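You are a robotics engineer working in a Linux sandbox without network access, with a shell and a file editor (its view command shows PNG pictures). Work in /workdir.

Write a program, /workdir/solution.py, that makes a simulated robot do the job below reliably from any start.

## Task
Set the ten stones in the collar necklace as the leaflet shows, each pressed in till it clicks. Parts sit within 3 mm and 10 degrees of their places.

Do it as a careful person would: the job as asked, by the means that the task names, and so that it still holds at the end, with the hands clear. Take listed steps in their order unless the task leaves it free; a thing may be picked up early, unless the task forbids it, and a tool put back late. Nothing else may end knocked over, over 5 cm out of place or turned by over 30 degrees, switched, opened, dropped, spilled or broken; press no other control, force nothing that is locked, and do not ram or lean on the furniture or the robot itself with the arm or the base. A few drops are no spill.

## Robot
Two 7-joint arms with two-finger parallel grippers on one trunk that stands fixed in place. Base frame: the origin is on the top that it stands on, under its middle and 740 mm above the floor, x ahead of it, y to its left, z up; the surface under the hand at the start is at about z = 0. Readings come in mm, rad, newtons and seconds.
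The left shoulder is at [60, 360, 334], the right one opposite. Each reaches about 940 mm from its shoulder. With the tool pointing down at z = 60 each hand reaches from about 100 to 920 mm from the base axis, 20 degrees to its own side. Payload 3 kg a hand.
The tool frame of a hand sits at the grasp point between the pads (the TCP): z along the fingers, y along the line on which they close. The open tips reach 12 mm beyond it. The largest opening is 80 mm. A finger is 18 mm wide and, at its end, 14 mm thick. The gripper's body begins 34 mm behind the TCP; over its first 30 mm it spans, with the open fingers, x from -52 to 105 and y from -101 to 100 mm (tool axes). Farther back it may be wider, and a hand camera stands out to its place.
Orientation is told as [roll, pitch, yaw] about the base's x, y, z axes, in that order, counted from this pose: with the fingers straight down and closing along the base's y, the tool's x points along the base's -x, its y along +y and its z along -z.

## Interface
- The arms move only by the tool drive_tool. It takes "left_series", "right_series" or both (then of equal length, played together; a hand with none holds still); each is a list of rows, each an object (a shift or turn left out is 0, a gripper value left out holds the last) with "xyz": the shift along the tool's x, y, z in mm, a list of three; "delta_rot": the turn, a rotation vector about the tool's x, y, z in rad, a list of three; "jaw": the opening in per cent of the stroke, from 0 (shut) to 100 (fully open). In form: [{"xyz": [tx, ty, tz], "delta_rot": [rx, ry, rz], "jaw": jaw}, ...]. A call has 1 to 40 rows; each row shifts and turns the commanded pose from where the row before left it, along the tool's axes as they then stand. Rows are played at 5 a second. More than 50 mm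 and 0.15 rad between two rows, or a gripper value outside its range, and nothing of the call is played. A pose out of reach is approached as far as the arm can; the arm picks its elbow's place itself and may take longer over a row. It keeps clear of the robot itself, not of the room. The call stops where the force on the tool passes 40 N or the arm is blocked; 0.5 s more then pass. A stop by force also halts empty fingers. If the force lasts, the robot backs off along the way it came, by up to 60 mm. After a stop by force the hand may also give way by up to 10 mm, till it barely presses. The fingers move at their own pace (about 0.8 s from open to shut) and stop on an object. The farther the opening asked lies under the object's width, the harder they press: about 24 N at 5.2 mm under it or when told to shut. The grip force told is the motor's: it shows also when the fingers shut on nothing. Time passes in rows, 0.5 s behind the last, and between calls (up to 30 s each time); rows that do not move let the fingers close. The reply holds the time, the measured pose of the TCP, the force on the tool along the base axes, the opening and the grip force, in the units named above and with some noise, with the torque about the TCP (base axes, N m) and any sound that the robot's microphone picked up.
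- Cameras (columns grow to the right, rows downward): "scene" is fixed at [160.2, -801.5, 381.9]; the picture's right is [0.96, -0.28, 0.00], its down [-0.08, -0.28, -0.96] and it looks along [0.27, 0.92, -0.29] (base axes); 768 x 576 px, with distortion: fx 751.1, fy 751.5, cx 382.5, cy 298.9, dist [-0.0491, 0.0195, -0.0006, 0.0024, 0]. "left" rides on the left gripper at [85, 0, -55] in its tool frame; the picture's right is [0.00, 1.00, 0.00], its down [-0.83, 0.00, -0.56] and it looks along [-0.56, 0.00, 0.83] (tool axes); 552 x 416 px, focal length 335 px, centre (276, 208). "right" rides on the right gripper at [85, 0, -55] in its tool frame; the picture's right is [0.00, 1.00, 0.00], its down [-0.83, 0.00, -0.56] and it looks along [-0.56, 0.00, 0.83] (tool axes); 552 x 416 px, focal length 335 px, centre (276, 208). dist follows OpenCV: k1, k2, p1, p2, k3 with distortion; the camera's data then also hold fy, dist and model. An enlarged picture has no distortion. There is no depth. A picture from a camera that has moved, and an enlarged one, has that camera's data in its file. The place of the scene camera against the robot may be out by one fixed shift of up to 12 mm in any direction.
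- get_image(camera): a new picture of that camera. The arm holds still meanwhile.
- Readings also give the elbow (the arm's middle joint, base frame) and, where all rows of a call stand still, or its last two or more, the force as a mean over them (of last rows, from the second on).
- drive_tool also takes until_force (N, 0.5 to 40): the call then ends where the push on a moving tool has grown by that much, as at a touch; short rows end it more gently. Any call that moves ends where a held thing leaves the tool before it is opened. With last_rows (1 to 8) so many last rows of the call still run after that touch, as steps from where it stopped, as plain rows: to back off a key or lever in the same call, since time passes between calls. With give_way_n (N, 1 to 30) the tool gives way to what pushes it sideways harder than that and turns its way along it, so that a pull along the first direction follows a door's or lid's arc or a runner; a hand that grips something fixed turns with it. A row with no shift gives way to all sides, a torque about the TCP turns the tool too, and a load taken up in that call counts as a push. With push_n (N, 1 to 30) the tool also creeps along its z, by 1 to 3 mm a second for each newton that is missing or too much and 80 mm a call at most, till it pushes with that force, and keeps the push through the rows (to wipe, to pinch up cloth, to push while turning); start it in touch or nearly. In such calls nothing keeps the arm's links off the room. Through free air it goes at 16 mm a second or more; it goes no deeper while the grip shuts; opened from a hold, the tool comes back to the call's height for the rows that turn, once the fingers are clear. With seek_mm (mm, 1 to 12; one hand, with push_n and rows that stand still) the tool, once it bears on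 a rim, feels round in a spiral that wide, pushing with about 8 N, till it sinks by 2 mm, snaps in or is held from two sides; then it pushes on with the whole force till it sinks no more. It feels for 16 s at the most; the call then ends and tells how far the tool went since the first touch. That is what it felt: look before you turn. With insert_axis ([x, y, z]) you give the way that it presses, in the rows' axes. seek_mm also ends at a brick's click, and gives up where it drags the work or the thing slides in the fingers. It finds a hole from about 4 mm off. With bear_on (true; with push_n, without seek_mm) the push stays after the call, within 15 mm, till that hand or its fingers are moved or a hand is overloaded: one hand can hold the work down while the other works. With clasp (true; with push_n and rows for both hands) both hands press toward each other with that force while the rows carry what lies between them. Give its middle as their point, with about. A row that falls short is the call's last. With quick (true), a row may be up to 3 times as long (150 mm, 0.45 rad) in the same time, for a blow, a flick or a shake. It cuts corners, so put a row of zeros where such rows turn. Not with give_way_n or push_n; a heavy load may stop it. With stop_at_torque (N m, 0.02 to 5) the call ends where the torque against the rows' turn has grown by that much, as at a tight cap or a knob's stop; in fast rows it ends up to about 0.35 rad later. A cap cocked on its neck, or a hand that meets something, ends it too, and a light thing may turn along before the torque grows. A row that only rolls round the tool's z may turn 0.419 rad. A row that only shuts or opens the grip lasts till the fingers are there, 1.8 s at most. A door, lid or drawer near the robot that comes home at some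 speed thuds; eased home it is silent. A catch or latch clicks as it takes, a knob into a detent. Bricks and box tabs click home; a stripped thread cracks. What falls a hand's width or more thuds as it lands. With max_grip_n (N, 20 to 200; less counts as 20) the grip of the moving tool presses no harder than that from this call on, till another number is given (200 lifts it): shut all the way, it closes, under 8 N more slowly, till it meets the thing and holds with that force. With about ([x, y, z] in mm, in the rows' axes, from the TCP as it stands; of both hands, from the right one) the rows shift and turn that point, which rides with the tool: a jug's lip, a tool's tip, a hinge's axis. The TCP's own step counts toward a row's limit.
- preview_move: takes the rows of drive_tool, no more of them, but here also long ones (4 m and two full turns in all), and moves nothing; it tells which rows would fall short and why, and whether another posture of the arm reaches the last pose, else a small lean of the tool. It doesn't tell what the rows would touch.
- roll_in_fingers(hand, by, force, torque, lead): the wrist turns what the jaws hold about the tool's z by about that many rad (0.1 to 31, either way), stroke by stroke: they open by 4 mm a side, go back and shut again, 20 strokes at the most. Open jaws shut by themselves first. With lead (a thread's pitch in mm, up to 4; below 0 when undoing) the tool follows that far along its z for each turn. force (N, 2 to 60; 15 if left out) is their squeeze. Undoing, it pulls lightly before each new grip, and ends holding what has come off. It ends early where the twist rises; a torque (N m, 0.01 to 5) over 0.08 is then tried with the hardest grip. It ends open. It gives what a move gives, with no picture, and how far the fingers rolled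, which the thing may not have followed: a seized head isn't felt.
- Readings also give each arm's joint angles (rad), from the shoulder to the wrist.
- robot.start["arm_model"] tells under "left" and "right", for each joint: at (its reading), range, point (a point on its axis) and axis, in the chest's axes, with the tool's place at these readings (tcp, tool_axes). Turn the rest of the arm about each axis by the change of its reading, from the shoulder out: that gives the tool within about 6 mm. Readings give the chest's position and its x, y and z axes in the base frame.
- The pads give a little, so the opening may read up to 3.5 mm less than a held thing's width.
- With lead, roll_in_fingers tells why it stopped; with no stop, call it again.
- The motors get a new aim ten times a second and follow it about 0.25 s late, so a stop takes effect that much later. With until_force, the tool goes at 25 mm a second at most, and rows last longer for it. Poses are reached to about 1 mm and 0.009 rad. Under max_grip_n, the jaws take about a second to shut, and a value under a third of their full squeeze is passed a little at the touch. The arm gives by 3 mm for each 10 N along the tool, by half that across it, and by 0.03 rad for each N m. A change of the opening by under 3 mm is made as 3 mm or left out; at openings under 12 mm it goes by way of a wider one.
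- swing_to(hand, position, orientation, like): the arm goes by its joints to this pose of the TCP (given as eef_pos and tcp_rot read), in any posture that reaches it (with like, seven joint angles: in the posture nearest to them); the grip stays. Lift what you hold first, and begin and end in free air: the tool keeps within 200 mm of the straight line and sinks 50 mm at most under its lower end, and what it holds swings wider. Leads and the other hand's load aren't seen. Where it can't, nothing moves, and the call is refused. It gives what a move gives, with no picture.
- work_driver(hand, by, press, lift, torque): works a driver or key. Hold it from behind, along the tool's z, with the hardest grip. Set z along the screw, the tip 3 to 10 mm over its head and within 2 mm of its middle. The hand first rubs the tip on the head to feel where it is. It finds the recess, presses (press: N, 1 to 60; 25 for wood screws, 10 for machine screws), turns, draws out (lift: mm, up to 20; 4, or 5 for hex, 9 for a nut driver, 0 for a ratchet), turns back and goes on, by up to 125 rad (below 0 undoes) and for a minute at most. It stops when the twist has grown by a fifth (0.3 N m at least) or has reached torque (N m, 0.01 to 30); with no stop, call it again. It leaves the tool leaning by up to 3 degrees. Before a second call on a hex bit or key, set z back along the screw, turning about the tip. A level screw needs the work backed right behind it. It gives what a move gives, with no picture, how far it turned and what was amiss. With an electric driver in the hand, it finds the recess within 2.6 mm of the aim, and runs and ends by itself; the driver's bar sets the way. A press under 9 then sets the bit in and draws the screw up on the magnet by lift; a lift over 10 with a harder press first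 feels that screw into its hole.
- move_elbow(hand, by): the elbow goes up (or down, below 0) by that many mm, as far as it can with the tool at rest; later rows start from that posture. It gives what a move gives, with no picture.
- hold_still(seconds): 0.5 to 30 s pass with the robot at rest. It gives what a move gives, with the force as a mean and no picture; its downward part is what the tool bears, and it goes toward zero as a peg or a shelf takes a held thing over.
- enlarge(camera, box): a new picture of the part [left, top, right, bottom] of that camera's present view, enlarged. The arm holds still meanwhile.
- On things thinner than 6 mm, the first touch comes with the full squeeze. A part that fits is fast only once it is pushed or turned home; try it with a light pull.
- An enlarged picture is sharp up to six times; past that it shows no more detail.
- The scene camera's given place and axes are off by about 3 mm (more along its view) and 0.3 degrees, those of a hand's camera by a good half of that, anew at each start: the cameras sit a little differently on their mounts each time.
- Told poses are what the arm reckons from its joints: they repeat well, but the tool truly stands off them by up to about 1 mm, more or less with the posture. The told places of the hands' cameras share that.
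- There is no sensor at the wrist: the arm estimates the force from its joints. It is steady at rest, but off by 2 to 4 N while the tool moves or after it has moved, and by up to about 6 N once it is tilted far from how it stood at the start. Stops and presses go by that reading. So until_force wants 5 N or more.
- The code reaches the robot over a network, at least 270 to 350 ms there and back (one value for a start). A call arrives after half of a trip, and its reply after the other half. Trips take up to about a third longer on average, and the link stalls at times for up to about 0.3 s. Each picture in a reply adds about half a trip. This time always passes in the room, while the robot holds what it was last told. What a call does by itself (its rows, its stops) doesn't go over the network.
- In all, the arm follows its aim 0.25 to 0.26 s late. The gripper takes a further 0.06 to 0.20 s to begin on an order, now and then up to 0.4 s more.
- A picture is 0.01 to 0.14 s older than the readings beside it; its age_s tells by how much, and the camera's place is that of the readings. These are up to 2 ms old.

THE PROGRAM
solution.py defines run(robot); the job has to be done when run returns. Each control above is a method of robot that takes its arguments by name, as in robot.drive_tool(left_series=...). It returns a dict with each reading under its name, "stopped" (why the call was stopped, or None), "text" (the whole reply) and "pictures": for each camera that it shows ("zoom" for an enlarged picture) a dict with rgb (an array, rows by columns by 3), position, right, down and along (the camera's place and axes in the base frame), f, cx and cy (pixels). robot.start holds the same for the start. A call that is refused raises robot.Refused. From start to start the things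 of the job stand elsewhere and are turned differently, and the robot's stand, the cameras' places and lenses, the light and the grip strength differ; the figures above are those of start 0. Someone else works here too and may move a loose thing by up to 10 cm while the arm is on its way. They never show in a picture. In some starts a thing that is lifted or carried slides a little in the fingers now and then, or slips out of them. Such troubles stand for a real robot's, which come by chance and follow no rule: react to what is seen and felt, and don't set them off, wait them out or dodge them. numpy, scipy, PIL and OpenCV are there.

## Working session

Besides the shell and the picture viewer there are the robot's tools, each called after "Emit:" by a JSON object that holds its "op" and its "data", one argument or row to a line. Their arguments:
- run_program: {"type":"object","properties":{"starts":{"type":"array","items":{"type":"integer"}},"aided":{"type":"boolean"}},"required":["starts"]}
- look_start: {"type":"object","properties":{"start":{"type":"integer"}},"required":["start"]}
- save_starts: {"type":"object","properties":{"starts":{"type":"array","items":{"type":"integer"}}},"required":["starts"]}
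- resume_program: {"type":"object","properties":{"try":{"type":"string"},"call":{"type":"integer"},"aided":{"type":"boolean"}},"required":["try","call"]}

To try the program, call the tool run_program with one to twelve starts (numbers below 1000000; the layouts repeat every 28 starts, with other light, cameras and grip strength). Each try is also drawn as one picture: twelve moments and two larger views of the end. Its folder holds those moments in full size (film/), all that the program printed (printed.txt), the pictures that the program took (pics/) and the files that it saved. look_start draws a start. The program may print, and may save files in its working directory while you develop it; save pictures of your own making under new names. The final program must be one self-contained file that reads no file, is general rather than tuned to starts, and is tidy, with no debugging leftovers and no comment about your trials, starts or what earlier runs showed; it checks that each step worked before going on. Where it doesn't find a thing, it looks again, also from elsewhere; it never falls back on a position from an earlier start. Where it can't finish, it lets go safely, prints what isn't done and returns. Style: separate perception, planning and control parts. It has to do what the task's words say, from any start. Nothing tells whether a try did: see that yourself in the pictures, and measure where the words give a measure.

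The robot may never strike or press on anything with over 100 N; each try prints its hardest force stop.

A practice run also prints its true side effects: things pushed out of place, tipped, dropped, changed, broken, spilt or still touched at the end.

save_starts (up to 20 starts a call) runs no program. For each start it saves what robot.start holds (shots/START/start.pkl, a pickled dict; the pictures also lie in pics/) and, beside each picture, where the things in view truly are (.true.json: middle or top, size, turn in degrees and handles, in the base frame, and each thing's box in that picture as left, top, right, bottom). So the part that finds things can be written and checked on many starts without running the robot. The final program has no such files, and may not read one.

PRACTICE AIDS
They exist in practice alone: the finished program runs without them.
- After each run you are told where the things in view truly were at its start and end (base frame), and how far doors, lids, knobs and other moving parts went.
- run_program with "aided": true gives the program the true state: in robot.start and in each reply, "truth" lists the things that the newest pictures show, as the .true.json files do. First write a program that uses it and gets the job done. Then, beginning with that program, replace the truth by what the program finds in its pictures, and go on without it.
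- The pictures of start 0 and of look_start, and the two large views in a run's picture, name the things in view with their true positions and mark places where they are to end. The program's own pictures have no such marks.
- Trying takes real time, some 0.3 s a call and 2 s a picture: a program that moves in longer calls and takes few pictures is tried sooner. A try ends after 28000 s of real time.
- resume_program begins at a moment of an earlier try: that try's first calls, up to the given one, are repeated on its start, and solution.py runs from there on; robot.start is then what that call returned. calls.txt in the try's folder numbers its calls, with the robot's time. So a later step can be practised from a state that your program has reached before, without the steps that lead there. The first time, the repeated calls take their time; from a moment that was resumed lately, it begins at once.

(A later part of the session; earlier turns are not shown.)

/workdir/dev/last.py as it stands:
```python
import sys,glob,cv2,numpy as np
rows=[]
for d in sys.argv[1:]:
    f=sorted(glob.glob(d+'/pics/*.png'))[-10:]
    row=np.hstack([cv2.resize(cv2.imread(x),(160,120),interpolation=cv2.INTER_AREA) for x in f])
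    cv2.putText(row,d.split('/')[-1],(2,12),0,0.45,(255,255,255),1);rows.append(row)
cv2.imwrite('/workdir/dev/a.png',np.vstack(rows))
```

```bash
cd /workdir && cp solution.py dev/sol_061.py && sed -n 1335,2056p solution.py
```

```text
    """Hands and yaws to press on a stone with, best first: those that keep off the set stones."""
    def cost(way):
        station = pressing_station(bench.collar, bezel, way[1])
        return awkwardness(way[0], station) + 0.5 * max(3 - bench.finger_gap(station, 0, 0), 0)

    return sorted(product(SIDES, np.radians(np.arange(-90, 91, 15))), key=cost)

# ======================================================================================
# Control: one arm
# ======================================================================================

ROWS_PER_CALL = 40
STILL = {"xyz": [0, 0, 0]}
# Rows go along the tool's own axes, so a slight turn of it lets a long move end off its goal.
LARGEST_DRIFT = 8.0


def rows_along(path, longest_shift, largest_turn):
    """The rows of drive_tool for a list of stations."""
    poses = [station_frame(station) for station in steps_along(path, longest_shift, largest_turn)]
    return [{"xyz": (inverse(before) @ after)[:3, 3].tolist(), "delta_rot": turn_between(before, after).tolist()}
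            for before, after in zip(poses, poses[1:])]


def with_opening(rows, opening):
    """The rows, at least one, with the fingers told to go to that opening if one is given."""
    rows = rows or [STILL]
    return rows if opening is None else [{**rows[0], "jaw": 100 * opening / FULL_OPENING}] + rows[1:]


class Arm:
    """Moves one hand, keeps track of its commanded station and takes its pictures.

    collar is the collar's frame as this hand sees it; held is a stone with its pose in the tool's frame;
    clicks counts the stones that were heard to click home in its moves, less those heard to pop out.
    """

    def __init__(self, robot, hand):
        self.robot, self.hand = robot, hand
        self.reading = robot.start
        self.station = frame_station(self.pose, 0.0)
        self.kinematics = Kinematics(robot.start, hand)
        self.mount = np.eye(4)
        self.collar = None
        self.held = None
        self.clicks = 0

    @property
    def pose(self):
        turn = Rotation.from_euler("xyz", self.reading[f"{self.hand}_tcp_rot"]).as_matrix() @ FINGERS_DOWN
        return frame(self.reading[f"{self.hand}_eef_pos"], turn)

    @property
    def gap(self):
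        return self.reading[f"{self.hand}_finger_gap"]

    @property
    def joints(self):
        return np.array(self.reading[f"{self.hand}_joint angles"])

    @property
    def lag(self):
        """How far the hand stands off its commanded station."""
        return frame_station(self.pose, self.station[5]) - self.station

    @property
    def is_crooked(self):
        """Whether the elbow has wandered out to the side, as it does when left to itself."""
        return abs(self.joints[2]) > 0.25

    @property
    def is_there(self):
        return np.linalg.norm(self.lag[:3]) < 3 and np.linalg.norm(self.lag[3:]) < 0.03

    def can_follow(self, path, opening=None):
        rows = with_opening(rows_along(path, 150, 0.6), opening)
        try:
            return "fall short" not in self.robot.preview_move(**{f"{self.hand}_series": rows})["text"]
        except self.robot.Refused:
            return False

    def play(self, rows, **options):
        """Play rows. Gives whether all of them ran; if not, the hand's station is where it stands."""
        for first in range(0, len(rows), ROWS_PER_CALL):
            series = {f"{self.hand}_series": rows[first:first + ROWS_PER_CALL]}
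            try:
                self.reading = self.robot.drive_tool(**series, **options)
            except self.robot.Refused as refusal:
                self.station = frame_station(self.pose, self.wrist_yaw())
                raise Trouble(f"the {self.hand} hand's move is refused: {refusal}") from refusal
            heard = str(self.reading.get("heard", ""))
            self.clicks += heard.count("snap") + heard.count("click") - heard.count("pop")
            if self.reading["stopped"]:
                self.station = frame_station(self.pose, self.wrist_yaw())
                return False
        return True

    def wrist_yaw(self):
        """The hand's yaw as its last joint tells it: rough, but with the right winding."""
        station = frame_station(self.pose, 0.0)
        return station[5] + SIDES[self.hand] * (self.joints[6] - wrist_angle(self.hand, station))

    def take_posture(self, joints):
        """Keep the hand at its station and bring the joints near these angles, if the arm can."""
        turn = Rotation.from_matrix(station_frame(self.station)[:3, :3] @ FINGERS_DOWN)
        with suppress(self.robot.Refused):
            self.reading = self.robot.swing_to(hand=self.hand, position=self.station[:3].tolist(),
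                                               orientation=turn.as_euler("xyz").tolist(), like=joints.tolist())

    def straighten(self):
        """Bring the elbow upright again, in small swings."""
        joints = self.joints
        upright = self.kinematics.posture(self.station) if self.is_crooked else None
        if upright is not None:
            for part in np.linspace(0, 1, int(np.abs(upright - joints).max() / 0.3) + 2)[1:]:
                self.take_posture(joints + part * (upright - joints))

    def play_through(self, rows, **options):
        if not self.play(rows, **options):
            raise Trouble(f"the {self.hand} hand {self.reading['stopped']}")

    def make_up_lag(self, **options):
        """Shift the hand by what it stands off its station."""
        self.play_through(rows_along([self.station + np.r_[self.lag[:3], 0, 0, 0], self.station], 5, 0.14), **options)

    def follow(self, path, step=35.0, opening=None, **options):
        """Go through free air along stations, and check that the hand got there."""
        rows = with_opening(rows_along([self.station] + list(path), step, 0.14), opening)
        self.station = path[-1].copy()
        self.play_through(rows, **options)
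        if not self.is_there:
            self.play_through([STILL] * 5)
        if not self.is_there and np.linalg.norm(self.lag[:3]) < LARGEST_DRIFT:
            self.make_up_lag(**options)
        if not self.is_there:
            self.station = frame_station(self.pose, self.wrist_yaw())
            self.take_posture(self.joints)
            raise Trouble(f"the {self.hand} hand did not get to its place")

    def settle(self, station, step=35.0):
        """Go to a near station, to within a millimetre."""
        self.follow([station], step)
        if np.linalg.norm(self.lag[:3]) > 0.9:
            self.make_up_lag()

    def push_to(self, z, step=1.5):
        """Command a height that the hand may not reach; it then pushes like a spring.

        Gives how far it stays above that height.
        """
        target = at_level(self.station, z)
        rows = rows_along([self.station, target], step, 0.14) + [STILL]
        self.station = target
        self.play(rows)
        return self.pose[2, 3] - z

    def lower_to_touch(self):
        self.play(rows_along([self.station, at_level(self.station, FINGER_TIP)], 3, 0.14), until_force=8)
        self.station = frame_station(self.pose, self.wrist_yaw())

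    def set_jaws(self, opening):
        self.play(with_opening([STILL] * 4, opening))

    def view(self, picture):
        return View(picture, self.mount, self.gap, self.collar)

    def picture(self):
        return self.view(self.robot.get_image(camera=self.hand)["pictures"][self.hand])

    def close_up(self, point, width):
        """An enlarged picture that spans about width mm round a point, or as much as the camera sees."""
        full = self.robot.start["pictures"][self.hand]
        size = np.array(full["rgb"].shape[1::-1])
        x, y, depth = transform(inverse(self.pose @ CAMERA_IN_TOOL @ self.mount), point)
        half = np.clip(full["f"] * width / depth / size[0], 1 / 6, 1) * size / 2
        middle = np.clip([full["cx"], full["cy"]] + full["f"] * np.array([x, y]) / depth, half, size - half)
        box = np.round(np.r_[middle - half, middle + half]).astype(int).tolist()
        return self.view(self.robot.enlarge(camera=self.hand, box=box)["pictures"]["zoom"])


# ======================================================================================
# Control: both arms at the bench
# ======================================================================================

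# Places (x, sideways) and forward leans from which a hand looks over its half of the bench.
LOOKOUTS = [(330, 170, 0.2), (300, 170, 0.75), (440, 330, 0.3), (400, 60, 0.45), (330, 330, 0.7)]
# Points of the collar that a hand looks at to set its camera right, and its yaws there.
CALIBRATION_VIEWS = [(-70, 0, 0.6), (-75, 45, -0.2), (-75, -45, -0.2), (-70, 0, -1.3)]
# The middles of three close views that cover the collar's plate.
COLLAR_PARTS = at_height([[-108, 0], [-55, 62], [-55, -62]], PLATE_TOP)
# The sides from which a hand looks at a place, each with the yaws that will do.
VIEWING_YAWS = [(0, 0.5, -0.5), (1.9, 1.3, 0.8), (-1.9, -1.3, -0.8), (3.1, 2.6, -2.6)]


def lookout_station(hand, x, sideways, lean):
    return np.array([x, SIDES[hand] * sideways, HIGH_LEVEL, 0, lean, 0], float)


def parking(hand):
    return np.array([540, SIDES[hand] * 360, 420, 0, 0, 0], float)


class Worker:
    """Moves the arms about the bench, one at a time, and finds what is on it."""

    def __init__(self, robot):
        self.arms = {hand: Arm(robot, hand) for hand in SIDES}
        self.bench = None

    def route(self, arm, end, opening=None):
        """A way for the arm to a station that clears the bench and the robot; or None."""
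        if arm.kinematics.posture(end) is None:
            return None
        paths = self.bench.clear_routes(arm.hand, arm.station, end)
        return next((path for path in paths if arm.can_follow(path, opening)), None)

    def way_to(self, arm, end):
        path = self.route(arm, end)
        if path is None:
            raise Trouble(f"the {arm.hand} hand has no clear way")
        return path

    def carry(self, arm, end):
        arm.follow(self.way_to(arm, end)[1:], step=25)

    def cross(self, arm, path, opening=None):
        """Take the empty hand along a path. As the arm turns outward, bring its elbow in now and then."""
        leg = []
        for station in steps_along([arm.station] + path, 35, 0.14):
            leg.append(station)
            turned = arm_angle(arm.hand, station) - arm_angle(arm.hand, arm.station)
            if turned > 0.3 and station[2] >= SWING_LEVEL and self.bench.body_gap(station) > 15:
                arm.follow(leg, opening=opening)
                arm.straighten()
                leg = []
        if leg:
            arm.follow(leg, opening=opening)

    def rise(self, arm):
        """Lift the empty hand to where it can travel, or to where its elbow can swing back if it has to."""
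        levels = (SWING_LEVEL, TRAVEL_LEVEL) if arm.is_crooked else (TRAVEL_LEVEL,)
        ways = (way_up(arm.station, level) for level in levels if level > arm.station[2])
        path = next(filter(arm.can_follow, ways), None)
        if path is not None:
            arm.follow(path[1:])
        if arm.station[2] >= SWING_LEVEL:
            arm.straighten()

    def park(self, arm):
        if not np.allclose(arm.station, parking(arm.hand)):
            self.rise(arm)
            self.cross(arm, self.way_to(arm, parking(arm.hand)))

    def make_ready(self, arm):
        """Park the other arm, and lift this one."""
        for other in self.arms.values():
            if other is not arm:
                self.park(other)
        self.rise(arm)

    def go_if_free(self, arm, station):
        """Bring the empty hand to a station. Gives whether there was a way."""
        if station is None or self.bench.body_gap(station) < 8 or arm.kinematics.posture(station) is None:
            return False
        self.make_ready(arm)
        path = self.route(arm, station)
        if path is not None:
            self.cross(arm, path, FULL_OPENING)
        return path is not None

    def go_and_view(self, place, reaches, yaws):
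        """Bring a hand's camera to look at a place. Gives the arm, or None if none can."""
        arms = sorted(self.arms.values(), key=lambda arm: abs(distance(place, SHOULDERS[arm.hand]) - 450))
        for arm, reach, yaw in product(arms, reaches, yaws):
            if self.go_if_free(arm, wound(arm.hand, station_frame(viewing_station(place, yaw, reach)))):
                return arm
        return None

    def get_bearings(self):
        """Find the collar and the leaflet, and set each hand's camera right on the collar."""
        for arm in self.arms.values():
            arm.follow([at_least(arm.station, HIGH_LEVEL), parking(arm.hand)], opening=FULL_OPENING)
        views = []
        for lookout in LOOKOUTS:
            for arm in self.arms.values():
                arm.straighten()
                arm.follow([lookout_station(arm.hand, *lookout)])
                views.append(arm.picture())
                arm.follow([parking(arm.hand)])
            collar, leaflet = find_collar(views[-2:]), find_leaflet(views)
            if collar is None or leaflet is None:
                continue
            self.bench = Bench(collar, leaflet)
            if all(self.calibrate(arm) for arm in self.arms.values()):
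                return
            self.leave()
        raise Trouble("the collar or its leaflet is not to be made out")

    def calibrate(self, arm):
        """Find the collar as this hand sees it, and how its camera sits. Gives whether that worked."""
        arm.collar, arm.mount = None, np.eye(4)
        parts = transform(self.bench.collar, COLLAR_PARTS)
        wide_views, close_views = [], []
        for x, y, yaw in CALIBRATION_VIEWS:
            target = transform(self.bench.collar, [x, y * SIDES[arm.hand], PLATE_TOP])
            if self.go_if_free(arm, viewing_station(target, yaw * SIDES[arm.hand], 190)):
                wide_views.append(arm.picture())
                close_views += [arm.close_up(part, 110) for part in parts]
        fit = fit_collar_and_mount(wide_views, close_views, self.bench.collar) if len(wide_views) > 1 else None
        if fit is not None:
            arm.collar, arm.mount = fit
            self.bench.collar = arm.collar
        return fit is not None

    def note_stones(self, arm, view):
        """Note the standing stones that a hand's view shows and that are not known yet.

        Gives the colours and places of other new things that may be stones; as gold those away from
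        the collar that may be the foot of a stone that lies on its head.
        """
        bench, unclear = self.bench, []
        for colour in [*CUTS, "gold"]:
            for places in sightings(view, colour, bench.level_at):
                if not all(bench.is_news(colour, place) for place in places):
                    continue
                gems = [place + [0, 0, STONE_GIRDLE] for place in places]
                level = [place for place in places if place[2] != PLATE_TOP and colour in CUTS]
< truncated lines 328-385 >
... def leave(self):
        for arm in self.arms.values():
            self.park(arm)


# ======================================================================================
# Control: the job
# ======================================================================================

HOVER_HEIGHT = 13.0
# How far below its seat a stone is commanded, in turn, till it clicks: about 14 to 35 N.
GRIPPED_DEPTHS, FINGERTIP_DEPTHS = (5.5, 8.0, 10.5, 12.5), (4.0, 6.5, 9.0)
# A light pull takes a stone out again, so the hand still pushes by this much when the fingers open.
PARTING_PUSH = 3.0
SHUT_GAP = 11.0
ROUNDS, ATTEMPTS, REPEATS, DEAD_ENDS, GRIPS_TO_PREVIEW = 2, 14, 2, 2, 40


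def persist(step):
    """Do a step; begin it anew if it meets trouble, till it has had its repeats."""
    for _ in range(REPEATS):
        try:
            return step()
        except Trouble as trouble:
            print(f"A step is begun anew: {trouble}")
    return step()


class Setter(Worker):
    """Takes the stones and sets them."""

    def __init__(self, robot):
        super().__init__(robot)
        self.last_seen = None
        self.tried = []

    @property
    def clicks(self):
        return sum(arm.clicks for arm in self.arms.values())

    # ---- taking a stone and putting it down

    def is_untried(self, grip):
        return not any(grip.hand == old.hand and grip.style == old.style and distance(grip.station, old.station) < 4
                       and abs(grip.station[5] - old.station[5]) < 0.3 for old in self.tried)

    def choose_grip(self, bezel):
        """A stone for the bezel, a grip on it, and the way to just above that."""
        seat = transform(self.bench.collar, bezel.seat[:3, 3])
        for stone in sorted(self.bench.stones(bezel.colour), key=lambda stone: distance(stone.middle, seat)):
            grips = (grip for grip in plan_grips(self.bench, stone, bezel) if self.is_untried(grip)
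                     and self.arms[grip.hand].kinematics.posture(grip.station) is not None)
            for grip in islice(grips, GRIPS_TO_PREVIEW):
                self.make_ready(self.arms[grip.hand])
                path = self.route(self.arms[grip.hand], grip.station, grip.opening)
                if path is not None:
                    return stone, grip, path[1:-1] + [raised(grip.station, APPROACH_HEIGHT)]
        raise DeadEnd("there is no such stone that a hand can get at")

    def confirm(self, arm, stone):
        """Measure a stone again from close by, and look for others that have come near it."""
        seen = measure_again(arm.close_up(stone.middle, 60), stone)
        self.bench.loose.remove(stone)
        if seen is not None:
            self.bench.record(seen)
        self.note_stones(arm, arm.picture())
        if seen not in self.bench.loose:
            raise Trouble("the stone is no longer where it was")
        return seen

    def pick(self, bezel):
        """Take a stone for the bezel. Gives the arm that holds it, and its grip."""
        stone, planned, path = self.choose_grip(bezel)
        arm, self.last_seen = self.arms[planned.hand], stone.middle
        self.tried.append(planned)
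        self.cross(arm, path, planned.opening)
        stone = self.confirm(arm, stone)
        grips = make_grips(self.bench, stone, planned.turn, planned.style)
        grip = next((grip for grip in grips if grip.hand == arm.hand), None)
        if grip is None or distance(grip.station, arm.station) > 8 or abs(grip.station[5] - arm.station[5]) > 0.3:
            raise Trouble("the stone needs another grip")
        above = raised(grip.station, APPROACH_HEIGHT)
        if not arm.can_follow([arm.station, above, grip.station], grip.opening):
            raise Trouble("the stone needs another grip")
        arm.follow([above], opening=grip.opening)
        arm.follow([raised(grip.station, height) for height in (3, 1, 0)], step=5, until_force=12)
        arm.set_jaws(0)
        self.bench.loose.remove(stone)
        arm.held = Stone(stone.colour, frame((0, -grip.style.side, 0)) @ inverse(arm.pose) @ stone.pose)
        self.measure_hold(arm, resting=True)
        return arm, grip

    def measure_hold(self, arm, resting=False):
        """See how the stone sits in the fingers. Gives whether that showed."""
        if arm.gap < SHUT_GAP:
            raise Trouble("the stone is not in the fingers")
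        stone = arm.held
        view = arm.close_up(transform(arm.pose, stone.middle), 44)
        seen = measure_held(view, stone.colour, arm.pose @ stone.pose, resting)
        if seen is not None:
            stone.pose = inverse(arm.pose) @ seen
        return seen is not None

    def let_go(self, arm, push=0.0):
        """Ease the load down to a push of so many mm, open the fingers a little and lift them clear."""
        arm.push_to(max(arm.pose[2, 3] - push, arm.station[2]))
        arm.set_jaws(arm.gap + 6.5)
        arm.held = None
        arm.follow([raised(arm.station, 25 + push)], step=10)

    def put_down(self, arm):
        """Stand the held stone on the pad inside the neck, or lay it there as upright as can be."""
        stone = arm.held
        for station in islice(plan_releases(self.bench, arm.hand, stone, arm.gap + 1.5, arm.station[5]), 20):
            path = self.route(arm, station)
            if path is None:
                continue
            pose = station_frame(station) @ stone.pose
            arm.follow(path[1:-1], step=25)
            self.last_seen = transform(pose, stone.cut.middle)
            try:
                arm.follow([raised(station, 4)], step=5, until_force=12)
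            except Trouble:
                self.bench.shun(self.last_seen)
                raise
            arm.push_to(station[2] - 0.5)
            if tilt_of(pose) < 0.15:
                self.bench.record(Stone(stone.colour, flat_frame(*pose[:2, 3], PAD_TOP, yaw_of(pose))))
            self.let_go(arm)
            return
        raise Trouble("the stone cannot be put down")

    def empty_hands(self):
        """Put down what a hand still holds; note where it was if the stone has slipped out."""
        for arm in self.arms.values():
            if arm.held is None:
                continue
            arm.play([STILL] * 5)
            if arm.gap < SHUT_GAP:
                self.last_seen, arm.held = arm.station[:3], None
                arm.set_jaws(25)
            else:
                self.put_down(arm)

    # ---- setting a stone

    def settings(self, arm, bezel, collar):
        """The stations that put the held stone into its seat, best first."""
        settings = plan_settings(self.bench, arm.hand, bezel.seats(collar), arm.held.pose, arm.gap + 1.5)
        stations = [station for _, station in settings if arm.kinematics.posture(station) is not None]
        if not stations or inverse(arm.held.pose)[2, 3] > GRIP_HEIGHT + 3:
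            raise Trouble("the stone cannot be set as it sits in the fingers")
        return stations

    def aim(self, arm, bezel):
        """Hold the stone over its bezel and look at both. Gives the station that seats it."""
        self.carry(arm, raised(self.settings(arm, bezel, arm.collar)[0], HOVER_HEIGHT))
        if not self.measure_hold(arm):
            raise Trouble("the stone has shifted in the fingers")
        seat = transform(arm.collar, bezel.seat[:3, 3])
        collar = refit_collar(arm.close_up(seat, 100), arm.collar, self.bench.empty, seat)
        station = min(self.settings(arm, bezel, collar), key=lambda station: abs(station[5] - arm.station[5]))
        if abs(station[5] - arm.station[5]) > 0.3:
            raise Trouble("the stone has shifted in the fingers")
        return station

    def insert(self, arm, bezel):
        """Lower the held stone into its bezel. Gives the station that seats it."""
        for offset in (0.0, 0.0, 1.2, -1.2):
            station = self.aim(arm, bezel)
            station[:2] += offset * heading(station[5])
            arm.follow([raised(station, HOVER_HEIGHT - 3)])
            arm.settle(raised(station, 5.5))
            short = arm.push_to(station[2] - 0.5) - 0.5
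            if arm.gap < SHUT_GAP:
                raise Trouble("the stone is not in the fingers")
            if short < 2.6:
                return station
            arm.follow([raised(station, HOVER_HEIGHT)], step=5)
        raise Trouble("the stone does not go into its bezel")

    def press(self, arm, seated_z, depths, clicks_before):
        """Press harder and harder till one more click has been heard."""
        for depth in depths:
            if self.clicks <= clicks_before:
                arm.push_to(seated_z - depth)

    def place(self, arm, bezel):
        """Set the held stone, and check that it clicked, stayed in and sits right."""
        yaw = self.settings(arm, bezel, arm.collar)[0][5]
        self.carry(arm, np.r_[self.bench.neck[:2], TRAVEL_LEVEL, 0, 0, yaw])
        if not self.measure_hold(arm):
            raise Trouble("the stone has shifted in the fingers")
        clicks_before = self.clicks
        station = self.insert(arm, bezel)
        self.last_seen = station[:3]
        self.press(arm, station[2], GRIPPED_DEPTHS, clicks_before)
        self.let_go(arm, PARTING_PUSH)
        if self.clicks <= clicks_before:
            print(f"{bezel}: not fast yet")
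            self.press_on_top(bezel)
        elif not (self.shows_seated(arm, bezel) or self.looks_seated(bezel)):
            raise Trouble("the stone clicked but is not in its bezel")

    def press_on_top(self, bezel):
        """Press a stone that stands in its bezel home with the shut fingertips."""
        if not self.looks_seated(bezel):
            raise Trouble("the stone does not stand in its bezel")
        for hand, yaw in pressing_ways(self.bench, bezel):
            arm = self.arms[hand]
            station = pressing_station(arm.collar, bezel, yaw)
            if self.go_if_free(arm, raised(station, 30)):
                arm.set_jaws(0)
                arm.settle(raised(station, 6), step=6)
                self.press(arm, station[2], FINGERTIP_DEPTHS, self.clicks)
                arm.follow([raised(station, 25)], step=4)
                arm.set_jaws(30)
                if not self.shows_seated(arm, bezel):
                    raise Trouble("the stone has come out of its bezel")
                return
        raise Trouble("no hand can press the stone")

    # ---- checking

    def shows_seated(self, arm, bezel):
        middle = transform(arm.collar @ bezel.seat, bezel.cut.middle)
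        return is_seated(arm.close_up(middle, 50), bezel, arm.collar)

    def looks_seated(self, bezel):
        """Whether a close look from one side or another shows the right stone in a bezel."""
        middle = transform(self.bench.collar @ bezel.seat, bezel.cut.middle)
        views = islice(self.views_round(middle, (170, 260), 50), 3)
        return any(is_seated(view, bezel, arm.collar) for arm, view in views)

    def review(self):
        """Look at the whole collar, and count a bezel as empty again if its stone is not in it."""
        middle = transform(self.bench.collar, [-75, 0, BEZEL_RIM])
        arm = self.go_and_view(middle, (230, 280), VIEWING_YAWS[0])
        doubtful = [bezel for bezel in self.bench.filled if arm is None or not self.shows_seated(arm, bezel)]
        for bezel in doubtful:
            if not self.looks_seated(bezel):
                self.bench.filled.remove(bezel)

    def firm_up(self):
        """While fewer clicks have been heard than stones are set, press one after the other again."""
        for bezel in self.bench.filled:
            if self.clicks < len(self.bench.filled):
                print(f"{bezel}: may be loose")
                try:
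                    self.press_on_top(bezel)
                except Trouble as trouble:
                    print(f"{bezel}: {trouble}")

    # ---- the whole job

    def try_to_set(self, bezel):
        """One go at a bezel. Gives whether its stone is set, and not just fetched to the neck."""
        self.empty_hands()
        if self.bench.lacks(bezel.colour):
            self.search(bezel.colour, self.last_seen)
        fallen_in = self.bench.stone_in(bezel)
        if fallen_in is not None:
            self.bench.loose.remove(fallen_in)
            self.press_on_top(bezel)
            return True
        arm, grip = self.pick(bezel)
        if grip.style.high:
            self.place(arm, bezel)
        return grip.style.high

    def forget(self, colour):
        """Drop what is known of a colour's loose stones, so that they are looked for anew."""
        for stone in self.bench.stones(colour):
            self.bench.loose.remove(stone)
            self.last_seen = stone.middle

    def set_stone(self, bezel):
        """Set one stone. After a step that fails, put it down or find it, and start over."""
        self.tried, dead_ends = [], 0
        for _ in range(ATTEMPTS):
            try:
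                if self.try_to_set(bezel):
                    self.bench.filled.append(bezel)
                    self.last_seen = None
                    return
            except DeadEnd as trouble:
                print(f"{bezel}: {trouble}")
                dead_ends += 1
                if dead_ends == DEAD_ENDS:
                    return
                self.forget(bezel.colour)
            except Trouble as trouble:
                print(f"{bezel}: {trouble}")

    def set_all(self):
        persist(self.get_bearings)
        persist(self.survey)
        for _ in range(ROUNDS):
            for bezel in self.bench.empty:
                self.set_stone(bezel)
            persist(self.empty_hands)
            self.firm_up()
            persist(self.review)
            if not self.bench.empty:
                return

    def withdraw(self, arm):
        """Put down what a hand holds, right where it is if need be, and take the hand away."""
        try:
            self.empty_hands()
            persist(lambda: self.park(arm))
        except Trouble:
            if arm.held is not None:
                arm.lower_to_touch()
                self.let_go(arm)
            arm.follow([raised(arm.station, 60)], step=10)

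    def report(self):
        missing = BEZELS if self.bench is None else self.bench.empty
        if missing:
            return "Not set: " + ", ".join(map(str, missing))
        if self.clicks < len(BEZELS):
            return "All ten stones sit in their bezels, but not each of them was heard to click."
        return "All ten stones are set."


def run(robot):
    setter = Setter(robot)
    try:
        setter.set_all()
    except Trouble as trouble:
        print(f"The job is broken off: {trouble}")
    for arm in setter.arms.values() if setter.bench is not None else ():
        try:
            setter.withdraw(arm)
        except Trouble as trouble:
            print(f"The {arm.hand} hand is not withdrawn: {trouble}")
    print(setter.report())
```

Emit:
{"op": "run_program", "data": {
  "starts": [70000,70001,70002,70003,70004,70005,70006,70007,70008,70009,70010,70011],
  "aided": false
}}

```text
start 70000: the program ran to its end; ended at 575 s after 481 calls; force stops 0; side effects: none; picture: runs/061_start70000/film.png
truly, at the start (base frame, mm): oval stone middle [232.0, -174.0, 8.0], turned -131.0 degrees; pear stone middle [327.0, 254.0, 8.0], turned 114.0 degrees; square stone middle [197.0, 41.0, 8.0], turned 173.0 degrees; round stone middle [503.0, 161.0, 8.0], turned -19.0 degrees; round stone middle [466.0, 245.0, 8.0], turned -84.0 degrees; round stone middle [245.0, -216.0, 8.0], turned -178.0 degrees; square stone middle [166.0, 107.0, 8.0], turned 80.0 degrees; round stone middle [496.0, 307.0, 8.0], turned -97.0 degrees; round stone middle [365.0, -145.0, 8.0], turned -90.0 degrees; round stone middle [397.0, 269.0, 8.0], turned 171.0 degrees; sealed paste carton middle [690.0, 460.0, 45.0], turned -86.0 degrees; leaflet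 middle [645.0, 24.0, 133.0], turned -85.0 degrees
truly, at the end (base frame, mm): oval stone middle [307.0, 60.0, 31.0], turned -91.0 degrees; pear stone middle [261.0, 60.0, 31.0], turned -90.0 degrees; square stone middle [315.0, 97.0, 31.0], turned 180.0 degrees; round stone middle [337.0, 127.0, 31.0], turned 30.0 degrees; round stone middle [368.0, 144.0, 31.0], turned -120.0 degrees; round stone middle [277.0, 24.0, 31.0], turned -120.0 degrees; square stone middle [315.0, 23.0, 31.0], turned 90.0 degrees; round stone middle [337.0, -6.0, 31.0], turned -124.0 degrees; round stone middle [368.0, -24.0, 31.0], turned -120.0 degrees; round stone middle [277.0, 96.0, 31.0], turned 180.0 degrees; sealed paste carton middle [690.0, 460.0, 45.0], turned -86.0 degrees
right green stone: the stone cannot be set as it sits in the fingers
right green stone: the right hand stopped in row 4 (right hand): the held thing left the tool; the commanded pose is now the measured one
right green stone: the stone is no longer where it was
right green stone: the left hand stopped in row 4 (left hand): the held thing left the tool; the commanded pose is now the measured one
All ten stones are set.

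start 70001: the program ran to its end; ended at 703 s after 577 calls; force stops 0; side effects: none; picture: runs/061_start70001/film.png
truly, at the start (base frame, mm): oval stone middle [357.0, -138.0, 8.0], turned -62.0 degrees; pear stone middle [367.0, 230.0, 8.0], turned -81.0 degrees; square stone middle [160.0, 37.0, 8.0], turned 39.0 degrees; round stone middle [322.0, -208.0, 8.0], turned -167.0 degrees; round stone middle [423.0, 237.0, 8.0], turned 83.0 degrees; round stone middle [202.0, 2.0, 8.0], turned 162.0 degrees; square stone middle [267.0, -352.0, 8.0], turned -177.0 degrees; round stone middle [164.0, 267.0, 8.0], turned 173.0 degrees; round stone middle [256.0, -151.0, 8.0], turned 66.0 degrees; round stone middle [390.0, 142.0, 8.0], turned 169.0 degrees; leaflet middle [611.0, 10.0, 133.0], turned -90.0 degrees; end loop middle [425.0, -606.0, 16.0], turned -90.0 degrees; sealed paste carton middle [690.0, 410.0, 45.0], turned -86.0 degrees; faceted bead middle [355.0, -600.0, 8.0], turned 90.0 degrees; charm bar middle [425.0, -680.0, 49.0], turned -100.0 degrees; flat bead middle [300.0, -570.0, 5.0], turned 90.0 degrees
truly, at the end (base frame, mm): oval stone middle [307.0, 10.0, 31.0], turned -89.0 degrees; pear stone middle [261.0, 10.0, 31.0], turned -90.0 degrees; square stone middle [315.0, 47.0, 31.0], turned 90.0 degrees; round stone middle [337.0, -56.0, 31.0], turned 149.0 degrees; round stone middle [368.0, 94.0, 31.0], turned 89.0 degrees; round stone middle [277.0, 46.0, 31.0], turned -180.0 degrees; square stone middle [315.0, -27.0, 31.0], turned -180.0 degrees; round stone middle [337.0, 77.0, 31.0], turned -180.0 degrees; round stone middle [368.0, -74.0, 31.0], turned 119.0 degrees; round stone middle [277.0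, -26.0, 31.0], turned -121.0 degrees; sealed paste carton middle [690.0, 410.0, 45.0], turned -86.0 degrees
left green stone: the stone is no longer where it was
right green stone: the left hand stopped in row 3 (left hand): the held thing left the tool; the commanded pose is now the measured one
left blue stone: the right hand stopped in row 11 (right hand): the held thing left the tool; the commanded pose is now the measured one
All ten stones are set.

start 70002: the program ran to its end; ended at 574 s after 451 calls; force stops 0; side effects: none; picture: runs/061_start70002/film.png
truly, at the start (base frame, mm): oval stone middle [128.0, -140.0, 8.0], turned -79.0 degrees; pear stone middle [337.0, 257.0, 8.0], turned 139.0 degrees; square stone middle [267.0, 144.0, 8.0], turned 154.0 degrees; round stone middle [447.0, -328.0, 8.0], turned 54.0 degrees; round stone middle [324.0, 110.0, 8.0], turned -97.0 degrees; round stone middle [437.0, -235.0, 8.0], turned -71.0 degrees; square stone middle [399.0, -308.0, 8.0], turned -88.0 degrees; round stone middle [396.0, 244.0, 8.0], turned 166.0 degrees; round stone middle [296.0, -192.0, 8.0], turned -24.0 degrees; leaflet middle [633.0, -127.0, 133.0], turned -92.0 degrees; sealed paste carton middle [690.0, 360.0, 45.0], turned -86.0 degrees
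truly, at the end (base frame, mm): oval stone middle [307.0, -40.0, 31.0], turned 90.0 degrees; pear stone middle [261.0, -40.0, 31.0], turned -90.0 degrees; square stone middle [315.0, -3.0, 31.0], turned -90.0 degrees; round stone middle [337.0, -106.0, 31.0], turned 30.0 degrees; round stone middle [368.0, 44.0, 31.0], turned -60.0 degrees; round stone middle [277.0, -76.0, 31.0], turned -90.0 degrees; square stone middle [315.0, -77.0, 31.0], turned 2.0 degrees; round stone middle [337.0, 26.0, 31.0], turned -150.0 degrees; round stone middle [368.0, -124.0, 31.0], turned -59.0 degrees; round stone middle [277.0, -4.0, 31.0], turned 119.0 degrees; sealed paste carton middle [690.0, 360.0, 45.0], turned -86.0 degrees; leaflet middle [633.0, -127.0, 133.0], turned -92.0 degrees
middle purple stone: the stone is no longer where it was
All ten stones are set.

start 70003: the program ran to its end; ended at 521 s after 415 calls; force stops 0; side effects: none; picture: runs/061_start70003/film.png
truly, at the start (base frame, mm): oval stone middle [426.0, -214.0, 8.0], turned 134.0 degrees; pear stone middle [331.0, 162.0, 8.0], turned 147.0 degrees; square stone middle [238.0, 114.0, 8.0], turned -35.0 degrees; round stone middle [355.0, -376.0, 8.0], turned 121.0 degrees; round stone middle [401.0, 147.0, 8.0], turned 105.0 degrees; round stone middle [476.0, -238.0, 8.0], turned -171.0 degrees; square stone middle [333.0, -200.0, 8.0], turned -30.0 degrees; round stone middle [292.0, 285.0, 8.0], turned -133.0 degrees; round stone middle [95.0, -132.0, 8.0], turned -47.0 degrees; round stone middle [402.0, 95.0, 8.0], turned -15.0 degrees; leaflet middle [636.0, 5.0, 133.0], turned -93.0 degrees; sealed paste carton middle [690.0, 360.0, 45.0], turned -86.0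 degrees
truly, at the end (base frame, mm): oval stone middle [307.0, -40.0, 31.0], turned 90.0 degrees; pear stone middle [261.0, -40.0, 31.0], turned -90.0 degrees; square stone middle [315.0, -3.0, 31.0], turned -90.0 degrees; round stone middle [337.0, -106.0, 31.0], turned 90.0 degrees; round stone middle [368.0, 44.0, 31.0], turned 121.0 degrees; round stone middle [277.0, -76.0, 31.0], turned -151.0 degrees; square stone middle [315.0, -77.0, 31.0], turned 2.0 degrees; round stone middle [337.0, 26.0, 31.0], turned 150.0 degrees; round stone middle [368.0, -124.0, 31.0], turned 30.0 degrees; round stone middle [277.0, -4.0, 31.0], turned 60.0 degrees; sealed paste carton middle [690.0, 360.0, 45.0], turned -86.0 degrees
All ten stones are set.

start 70004: the program ran to its end; ended at 520 s after 443 calls; force stops 0; side effects: none; picture: runs/061_start70004/film.png
truly, at the start (base frame, mm): oval stone middle [95.0, -45.0, 8.0], turned -48.0 degrees; pear stone middle [398.0, 287.0, 8.0], turned -54.0 degrees; square stone middle [68.0, 184.0, 8.0], turned -36.0 degrees; round stone middle [157.0, -144.0, 8.0], turned 52.0 degrees; round stone middle [473.0, 74.0, 8.0], turned 161.0 degrees; round stone middle [418.0, -223.0, 8.0], turned -108.0 degrees; square stone middle [378.0, -178.0, 8.0], turned 128.0 degrees; round stone middle [452.0, 232.0, 8.0], turned -37.0 degrees; round stone middle [296.0, -146.0, 8.0], turned 48.0 degrees; round stone middle [328.0, 202.0, 8.0], turned 51.0 degrees; leaflet middle [605.0, 54.0, 133.0], turned -89.0 degrees; sealed paste carton middle [640.0, 410.0, 45.0], turned -86.0 degrees
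truly, at the end (base frame, mm): oval stone middle [257.0, 10.0, 31.0], turned 89.0 degrees; pear stone middle [211.0, 10.0, 31.0], turned -90.0 degrees; square stone middle [265.0, 47.0, 31.0], turned -90.0 degrees; round stone middle [287.0, -56.0, 31.0], turned 120.0 degrees; round stone middle [318.0, 94.0, 31.0], turned 150.0 degrees; round stone middle [227.0, -26.0, 31.0], turned -120.0 degrees; square stone middle [265.0, -27.0, 31.0], turned -179.0 degrees; round stone middle [287.0, 76.0, 31.0], turned -30.0 degrees; round stone middle [318.0, -74.0, 31.0], turned 1.0 degrees; round stone middle [227.0, 46.0, 31.0], turned 91.0 degrees; sealed paste carton middle [640.0, 410.0, 45.0], turned -86.0 degrees
middle purple stone: the stone needs another grip
left blue stone: the stone needs another grip
right blue stone: the stone needs another grip
All ten stones are set.

start 70005: the program ran to its end; ended at 683 s after 510 calls; force stops 0; side effects: none; picture: runs/061_start70005/film.png
truly, at the start (base frame, mm): oval stone middle [374.0, -157.0, 8.0], turned -69.0 degrees; pear stone middle [464.0, -38.0, 8.0], turned 54.0 degrees; square stone middle [353.0, 173.0, 8.0], turned -10.0 degrees; round stone middle [127.0, -232.0, 8.0], turned -164.0 degrees; round stone middle [374.0, 224.0, 8.0], turned -36.0 degrees; round stone middle [234.0, -151.0, 8.0], turned 105.0 degrees; square stone middle [129.0, -44.0, 8.0], turned 68.0 degrees; round stone middle [237.0, 291.0, 8.0], turned -70.0 degrees; round stone middle [285.0, -178.0, 8.0], turned -143.0 degrees; round stone middle [336.0, 307.0, 8.0], turned -144.0 degrees; sealed paste carton middle [640.0, 410.0, 45.0], turned -86.0 degrees; leaflet middle [604.0, -8.0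, 133.0], turned -89.0 degrees
truly, at the end (base frame, mm): oval stone middle [257.0, 10.0, 31.0], turned -90.0 degrees; pear stone middle [211.0, 10.0, 31.0], turned -90.0 degrees; square stone middle [265.0, 47.0, 31.0], turned 90.0 degrees; round stone middle [287.0, -56.0, 31.0], turned -90.0 degrees; round stone middle [318.0, 94.0, 31.0], turned -30.0 degrees; round stone middle [227.0, 46.0, 31.0], turned 180.0 degrees; square stone middle [265.0, -27.0, 31.0], turned 90.0 degrees; round stone middle [287.0, 76.0, 31.0], turned -179.0 degrees; round stone middle [318.0, -74.0, 31.0], turned -90.0 degrees; round stone middle [227.0, -26.0, 31.0], turned 150.0 degrees; sealed paste carton middle [640.0, 410.0, 45.0], turned -86.0 degrees
right yellow stone: the left hand stopped in row 5 (left hand): the held thing left the tool; the commanded pose is now the measured one
All ten stones are set.

start 70006: the program ran to its end; ended at 531 s after 399 calls; force stops 0; side effects: none; picture: runs/061_start70006/film.png
truly, at the start (base frame, mm): oval stone middle [509.0, -198.0, 8.0], turned 106.0 degrees; pear stone middle [202.0, -99.0, 8.0], turned -131.0 degrees; square stone middle [199.0, -29.0, 8.0], turned 65.0 degrees; round stone middle [127.0, -197.0, 8.0], turned -12.0 degrees; round stone middle [224.0, 156.0, 8.0], turned -122.0 degrees; round stone middle [312.0, -190.0, 8.0], turned -76.0 degrees; square stone middle [328.0, -323.0, 8.0], turned 94.0 degrees; round stone middle [370.0, 320.0, 8.0], turned 74.0 degrees; round stone middle [168.0, 19.0, 8.0], turned -141.0 degrees; leaflet middle [648.0, -25.0, 133.0], turned -92.0 degrees; sealed paste carton middle [690.0, 360.0, 45.0], turned -86.0 degrees
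truly, at the end (base frame, mm): oval stone middle [307.0, -40.0, 31.0], turned 90.0 degrees; pear stone middle [261.0, -40.0, 31.0], turned -90.0 degrees; square stone middle [315.0, -3.0, 31.0], turned 90.0 degrees; round stone middle [337.0, -106.0, 31.0], turned 60.0 degrees; round stone middle [368.0, 44.0, 31.0], turned -180.0 degrees; round stone middle [277.0, -4.0, 31.0], turned -121.0 degrees; square stone middle [315.0, -77.0, 31.0], turned 90.0 degrees; round stone middle [337.0, 26.0, 31.0], turned 120.0 degrees; round stone middle [368.0, -124.0, 31.0], turned -60.0 degrees; round stone middle [277.0, -76.0, 31.0], turned 0.0 degrees; sealed paste carton middle [690.0, 360.0, 45.0], turned -86.0 degrees
All ten stones are set.

start 70007: the program ran to its end; ended at 556 s after 433 calls; force stops 0; side effects: none; picture: runs/061_start70007/film.png
truly, at the start (base frame, mm): oval stone middle [245.0, -182.0, 8.0], turned 146.0 degrees; pear stone middle [449.0, 274.0, 8.0], turned 147.0 degrees; square stone middle [158.0, 131.0, 8.0], turned -166.0 degrees; round stone middle [322.0, -140.0, 8.0], turned 29.0 degrees; round stone middle [356.0, 227.0, 8.0], turned 154.0 degrees; round stone middle [234.0, -139.0, 8.0], turned -77.0 degrees; square stone middle [380.0, -99.0, 8.0], turned -129.0 degrees; round stone middle [520.0, 108.0, 8.0], turned -169.0 degrees; round stone middle [497.0, -65.0, 8.0], turned 142.0 degrees; round stone middle [348.0, 406.0, 8.0], turned -156.0 degrees; leaflet middle [661.0, 74.0, 133.0], turned -90.0 degrees; sealed paste carton middle [690.0, 460.0, 45.0], turned -86.0 degrees
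truly, at the end (base frame, mm): oval stone middle [307.0, 60.0, 31.0], turned -90.0 degrees; pear stone middle [261.0, 60.0, 31.0], turned -90.0 degrees; square stone middle [315.0, 97.0, 31.0], turned -180.0 degrees; round stone middle [337.0, -6.0, 31.0], turned -30.0 degrees; round stone middle [368.0, 144.0, 31.0], turned 150.0 degrees; round stone middle [277.0, 96.0, 31.0], turned 0.0 degrees; square stone middle [315.0, 23.0, 31.0], turned -90.0 degrees; round stone middle [337.0, 127.0, 31.0], turned -150.0 degrees; round stone middle [368.0, -24.0, 31.0], turned 150.0 degrees; round stone middle [277.0, 24.0, 31.0], turned -180.0 degrees; sealed paste carton middle [690.0, 460.0, 45.0], turned -86.0 degrees
right yellow stone: the stone is no longer where it was
All ten stones are set.

start 70008: the program ran to its end; ended at 727 s after 587 calls; force stops 0; side effects: none; picture: runs/061_start70008/film.png
truly, at the start (base frame, mm): oval stone middle [150.0, -186.0, 8.0], turned 91.0 degrees; pear stone middle [164.0, 142.0, 8.0], turned 157.0 degrees; square stone middle [386.0, 285.0, 8.0], turned 86.0 degrees; round stone middle [405.0, -164.0, 8.0], turned -64.0 degrees; round stone middle [341.0, 225.0, 8.0], turned -111.0 degrees; round stone middle [206.0, -71.0, 8.0], turned -19.0 degrees; square stone middle [337.0, -317.0, 8.0], turned 144.0 degrees; round stone middle [193.0, 187.0, 8.0], turned 10.0 degrees; round stone middle [115.0, -19.0, 8.0], turned -101.0 degrees; round stone middle [495.0, 229.0, 8.0], turned -110.0 degrees; leaflet middle [646.0, 51.0, 133.0], turned -89.0 degrees; sealed paste carton middle [690.0, 460.0, 45.0], turned -86.0 degrees
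truly, at the end (base frame, mm): oval stone middle [307.0, 60.0, 31.0], turned -90.0 degrees; pear stone middle [261.0, 60.0, 31.0], turned -90.0 degrees; square stone middle [315.0, 97.0, 31.0], turned 0.0 degrees; round stone middle [337.0, -6.0, 31.0], turned -120.0 degrees; round stone middle [368.0, 144.0, 31.0], turned -90.0 degrees; round stone middle [277.0, 96.0, 31.0], turned -60.0 degrees; square stone middle [315.0, 23.0, 31.0], turned -180.0 degrees; round stone middle [337.0, 126.0, 31.0], turned -60.0 degrees; round stone middle [368.0, -24.0, 31.0], turned 150.0 degrees; round stone middle [277.0, 24.0, 31.0], turned -120.0 degrees; sealed paste carton middle [690.0, 460.0, 45.0], turned -86.0 degrees
middle purple stone: the right hand stopped in row 31 (right hand): the held thing left the tool; the commanded pose is now the measured one
right green stone: the left hand stopped in row 7 (left hand): the held thing left the tool; the commanded pose is now the measured one
right blue stone: the right hand stopped in row 5 (right hand): the held thing left the tool; the commanded pose is now the measured one
All ten stones are set.

start 70009: the program ran to its end; ended at 670 s after 524 calls; force stops 0; side effects: none; picture: runs/061_start70009/film.png
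truly, at the start (base frame, mm): oval stone middle [100.0, -197.0, 8.0], turned 122.0 degrees; pear stone middle [332.0, 132.0, 8.0], turned -14.0 degrees; square stone middle [412.0, 294.0, 8.0], turned -162.0 degrees; round stone middle [371.0, -244.0, 8.0], turned 179.0 degrees; round stone middle [516.0, 220.0, 8.0], turned -73.0 degrees; round stone middle [184.0, -173.0, 8.0], turned -124.0 degrees; square stone middle [305.0, -227.0, 8.0], turned -113.0 degrees; round stone middle [312.0, 173.0, 8.0], turned -96.0 degrees; round stone middle [377.0, -291.0, 8.0], turned 126.0 degrees; round stone middle [455.0, 209.0, 8.0], turned -25.0 degrees; leaflet middle [636.0, -82.0, 133.0], turned -95.0 degrees; sealed paste carton middle [690.0, 360.0, 45.0], turned -86.0 degrees
truly, at the end (base frame, mm): oval stone middle [307.0, -40.0, 31.0], turned 90.0 degrees; pear stone middle [261.0, -40.0, 31.0], turned -90.0 degrees; square stone middle [315.0, -77.0, 31.0], turned -180.0 degrees; round stone middle [337.0, -106.0, 31.0], turned 120.0 degrees; round stone middle [368.0, 44.0, 31.0], turned -90.0 degrees; round stone middle [277.0, -4.0, 31.0], turned -60.0 degrees; square stone middle [315.0, -3.0, 31.0], turned -90.0 degrees; round stone middle [337.0, 26.0, 31.0], turned -30.0 degrees; round stone middle [368.0, -124.0, 31.0], turned 120.0 degrees; round stone middle [277.0, -76.0, 31.0], turned 0.0 degrees; sealed paste carton middle [690.0, 360.0, 45.0], turned -86.0 degrees; leaflet middle [636.0, -82.0, 133.0], turned -95.0 degrees
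middle red stone: the left hand stopped in row 16 (left hand): the held thing left the tool; the commanded pose is now the measured one
left green stone: the left hand stopped in row 7 (left hand): the held thing left the tool; the commanded pose is now the measured one
All ten stones are set.

start 70010: the program ran to its end; ended at 905 s after 665 calls; force stops 0; side effects: none; picture: runs/061_start70010/film.png
truly, at the start (base frame, mm): oval stone middle [340.0, -219.0, 8.0], turned -173.0 degrees; pear stone middle [317.0, 128.0, 8.0], turned 97.0 degrees; square stone middle [395.0, 249.0, 8.0], turned 37.0 degrees; round stone middle [485.0, -221.0, 8.0], turned 131.0 degrees; round stone middle [221.0, 119.0, 8.0], turned 179.0 degrees; round stone middle [199.0, -257.0, 8.0], turned -155.0 degrees; square stone middle [523.0, -25.0, 8.0], turned -154.0 degrees; round stone middle [321.0, 172.0, 8.0], turned -88.0 degrees; round stone middle [176.0, -75.0, 8.0], turned -105.0 degrees; round stone middle [143.0, 194.0, 8.0], turned -14.0 degrees; sealed paste carton middle [690.0, 360.0, 45.0], turned -86.0 degrees; leaflet middle [657.0, -15.0, 133.0], turned -87.0 degrees
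truly, at the end (base frame, mm): oval stone middle [307.0, -40.0, 31.0], turned 85.0 degrees; pear stone middle [261.0, -40.0, 31.0], turned -90.0 degrees; square stone middle [315.0, -77.0, 31.0], turned 0.0 degrees; round stone middle [337.0, -106.0, 31.0], turned 90.0 degrees; round stone middle [368.0, 44.0, 31.0], turned 120.0 degrees; round stone middle [277.0, -76.0, 31.0], turned -151.0 degrees; square stone middle [315.0, -3.0, 31.0], turned -180.0 degrees; round stone middle [337.0, 26.0, 31.0], turned -30.0 degrees; round stone middle [368.0, -124.0, 31.0], turned 180.0 degrees; round stone middle [277.0, -4.0, 31.0], turned -90.0 degrees; sealed paste carton middle [690.0, 360.0, 45.0], turned -86.0 degrees
middle red stone: the right hand stopped in row 13 (right hand): the held thing left the tool; the commanded pose is now the measured one
right pink stone: the left hand stopped in row 15 (left hand): the held thing left the tool; the commanded pose is now the measured one
left green stone: not fast yet
middle purple stone: may be loose
middle red stone: may be loose
All ten stones are set.

start 70011: the program ran to its end; ended at 587 s after 482 calls; force stops 0; side effects: none; picture: runs/061_start70011/film.png
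truly, at the start (base frame, mm): oval stone middle [308.0, -279.0, 8.0], turned 36.0 degrees; pear stone middle [337.0, 124.0, 8.0], turned -30.0 degrees; square stone middle [523.0, 99.0, 8.0], turned -119.0 degrees; round stone middle [402.0, -229.0, 8.0], turned -158.0 degrees; round stone middle [328.0, -181.0, 8.0], turned 0.0 degrees; square stone middle [499.0, -200.0, 8.0], turned 76.0 degrees; round stone middle [463.0, 146.0, 8.0], turned 113.0 degrees; round stone middle [271.0, 126.0, 8.0], turned 55.0 degrees; sealed paste carton middle [690.0, 360.0, 45.0], turned -86.0 degrees; leaflet middle [650.0, -77.0, 133.0], turned -91.0 degrees
truly, at the end (base frame, mm): oval stone middle [307.0, -40.0, 31.0], turned 90.0 degrees; pear stone middle [261.0, -40.0, 31.0], turned -90.0 degrees; square stone middle [315.0, -3.0, 31.0], turned -90.0 degrees; round stone middle [337.0, -106.0, 31.0], turned 119.0 degrees; round stone middle [368.0, -124.0, 31.0], turned 150.0 degrees; round stone middle [277.0, -76.0, 31.0], turned -60.0 degrees; square stone middle [315.0, -77.0, 31.0], turned -179.0 degrees; round stone middle [337.0, 26.0, 31.0], turned 180.0 degrees; round stone middle [368.0, 44.0, 31.0], turned 90.0 degrees; round stone middle [277.0, -4.0, 31.0], turned 60.0 degrees; sealed paste carton middle [690.0, 360.0, 45.0], turned -86.0 degrees
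All ten stones are set.
```

```bash
cd /workdir && cat runs/061_start70010/printed.txt; ls runs/061_start70010; grep -n -i -E "snap|click|pop|heard" runs/061_start70010/calls.txt | cut -c1-260 | head -40; wc -l runs/061_start70010/calls.txt; python3 dev/last.py runs/061_start*
```

```text
middle red stone: the right hand stopped in row 13 (right hand): the held thing left the tool; the commanded pose is now the measured one
right pink stone: the left hand stopped in row 15 (left hand): the held thing left the tool; the commanded pose is now the measured one
left green stone: not fast yet
middle purple stone: may be loose
middle red stone: may be loose
All ten stones are set.
calls.txt
film
film.png
pics
printed.txt
solution.py
665 runs/061_start70010/calls.txt
```

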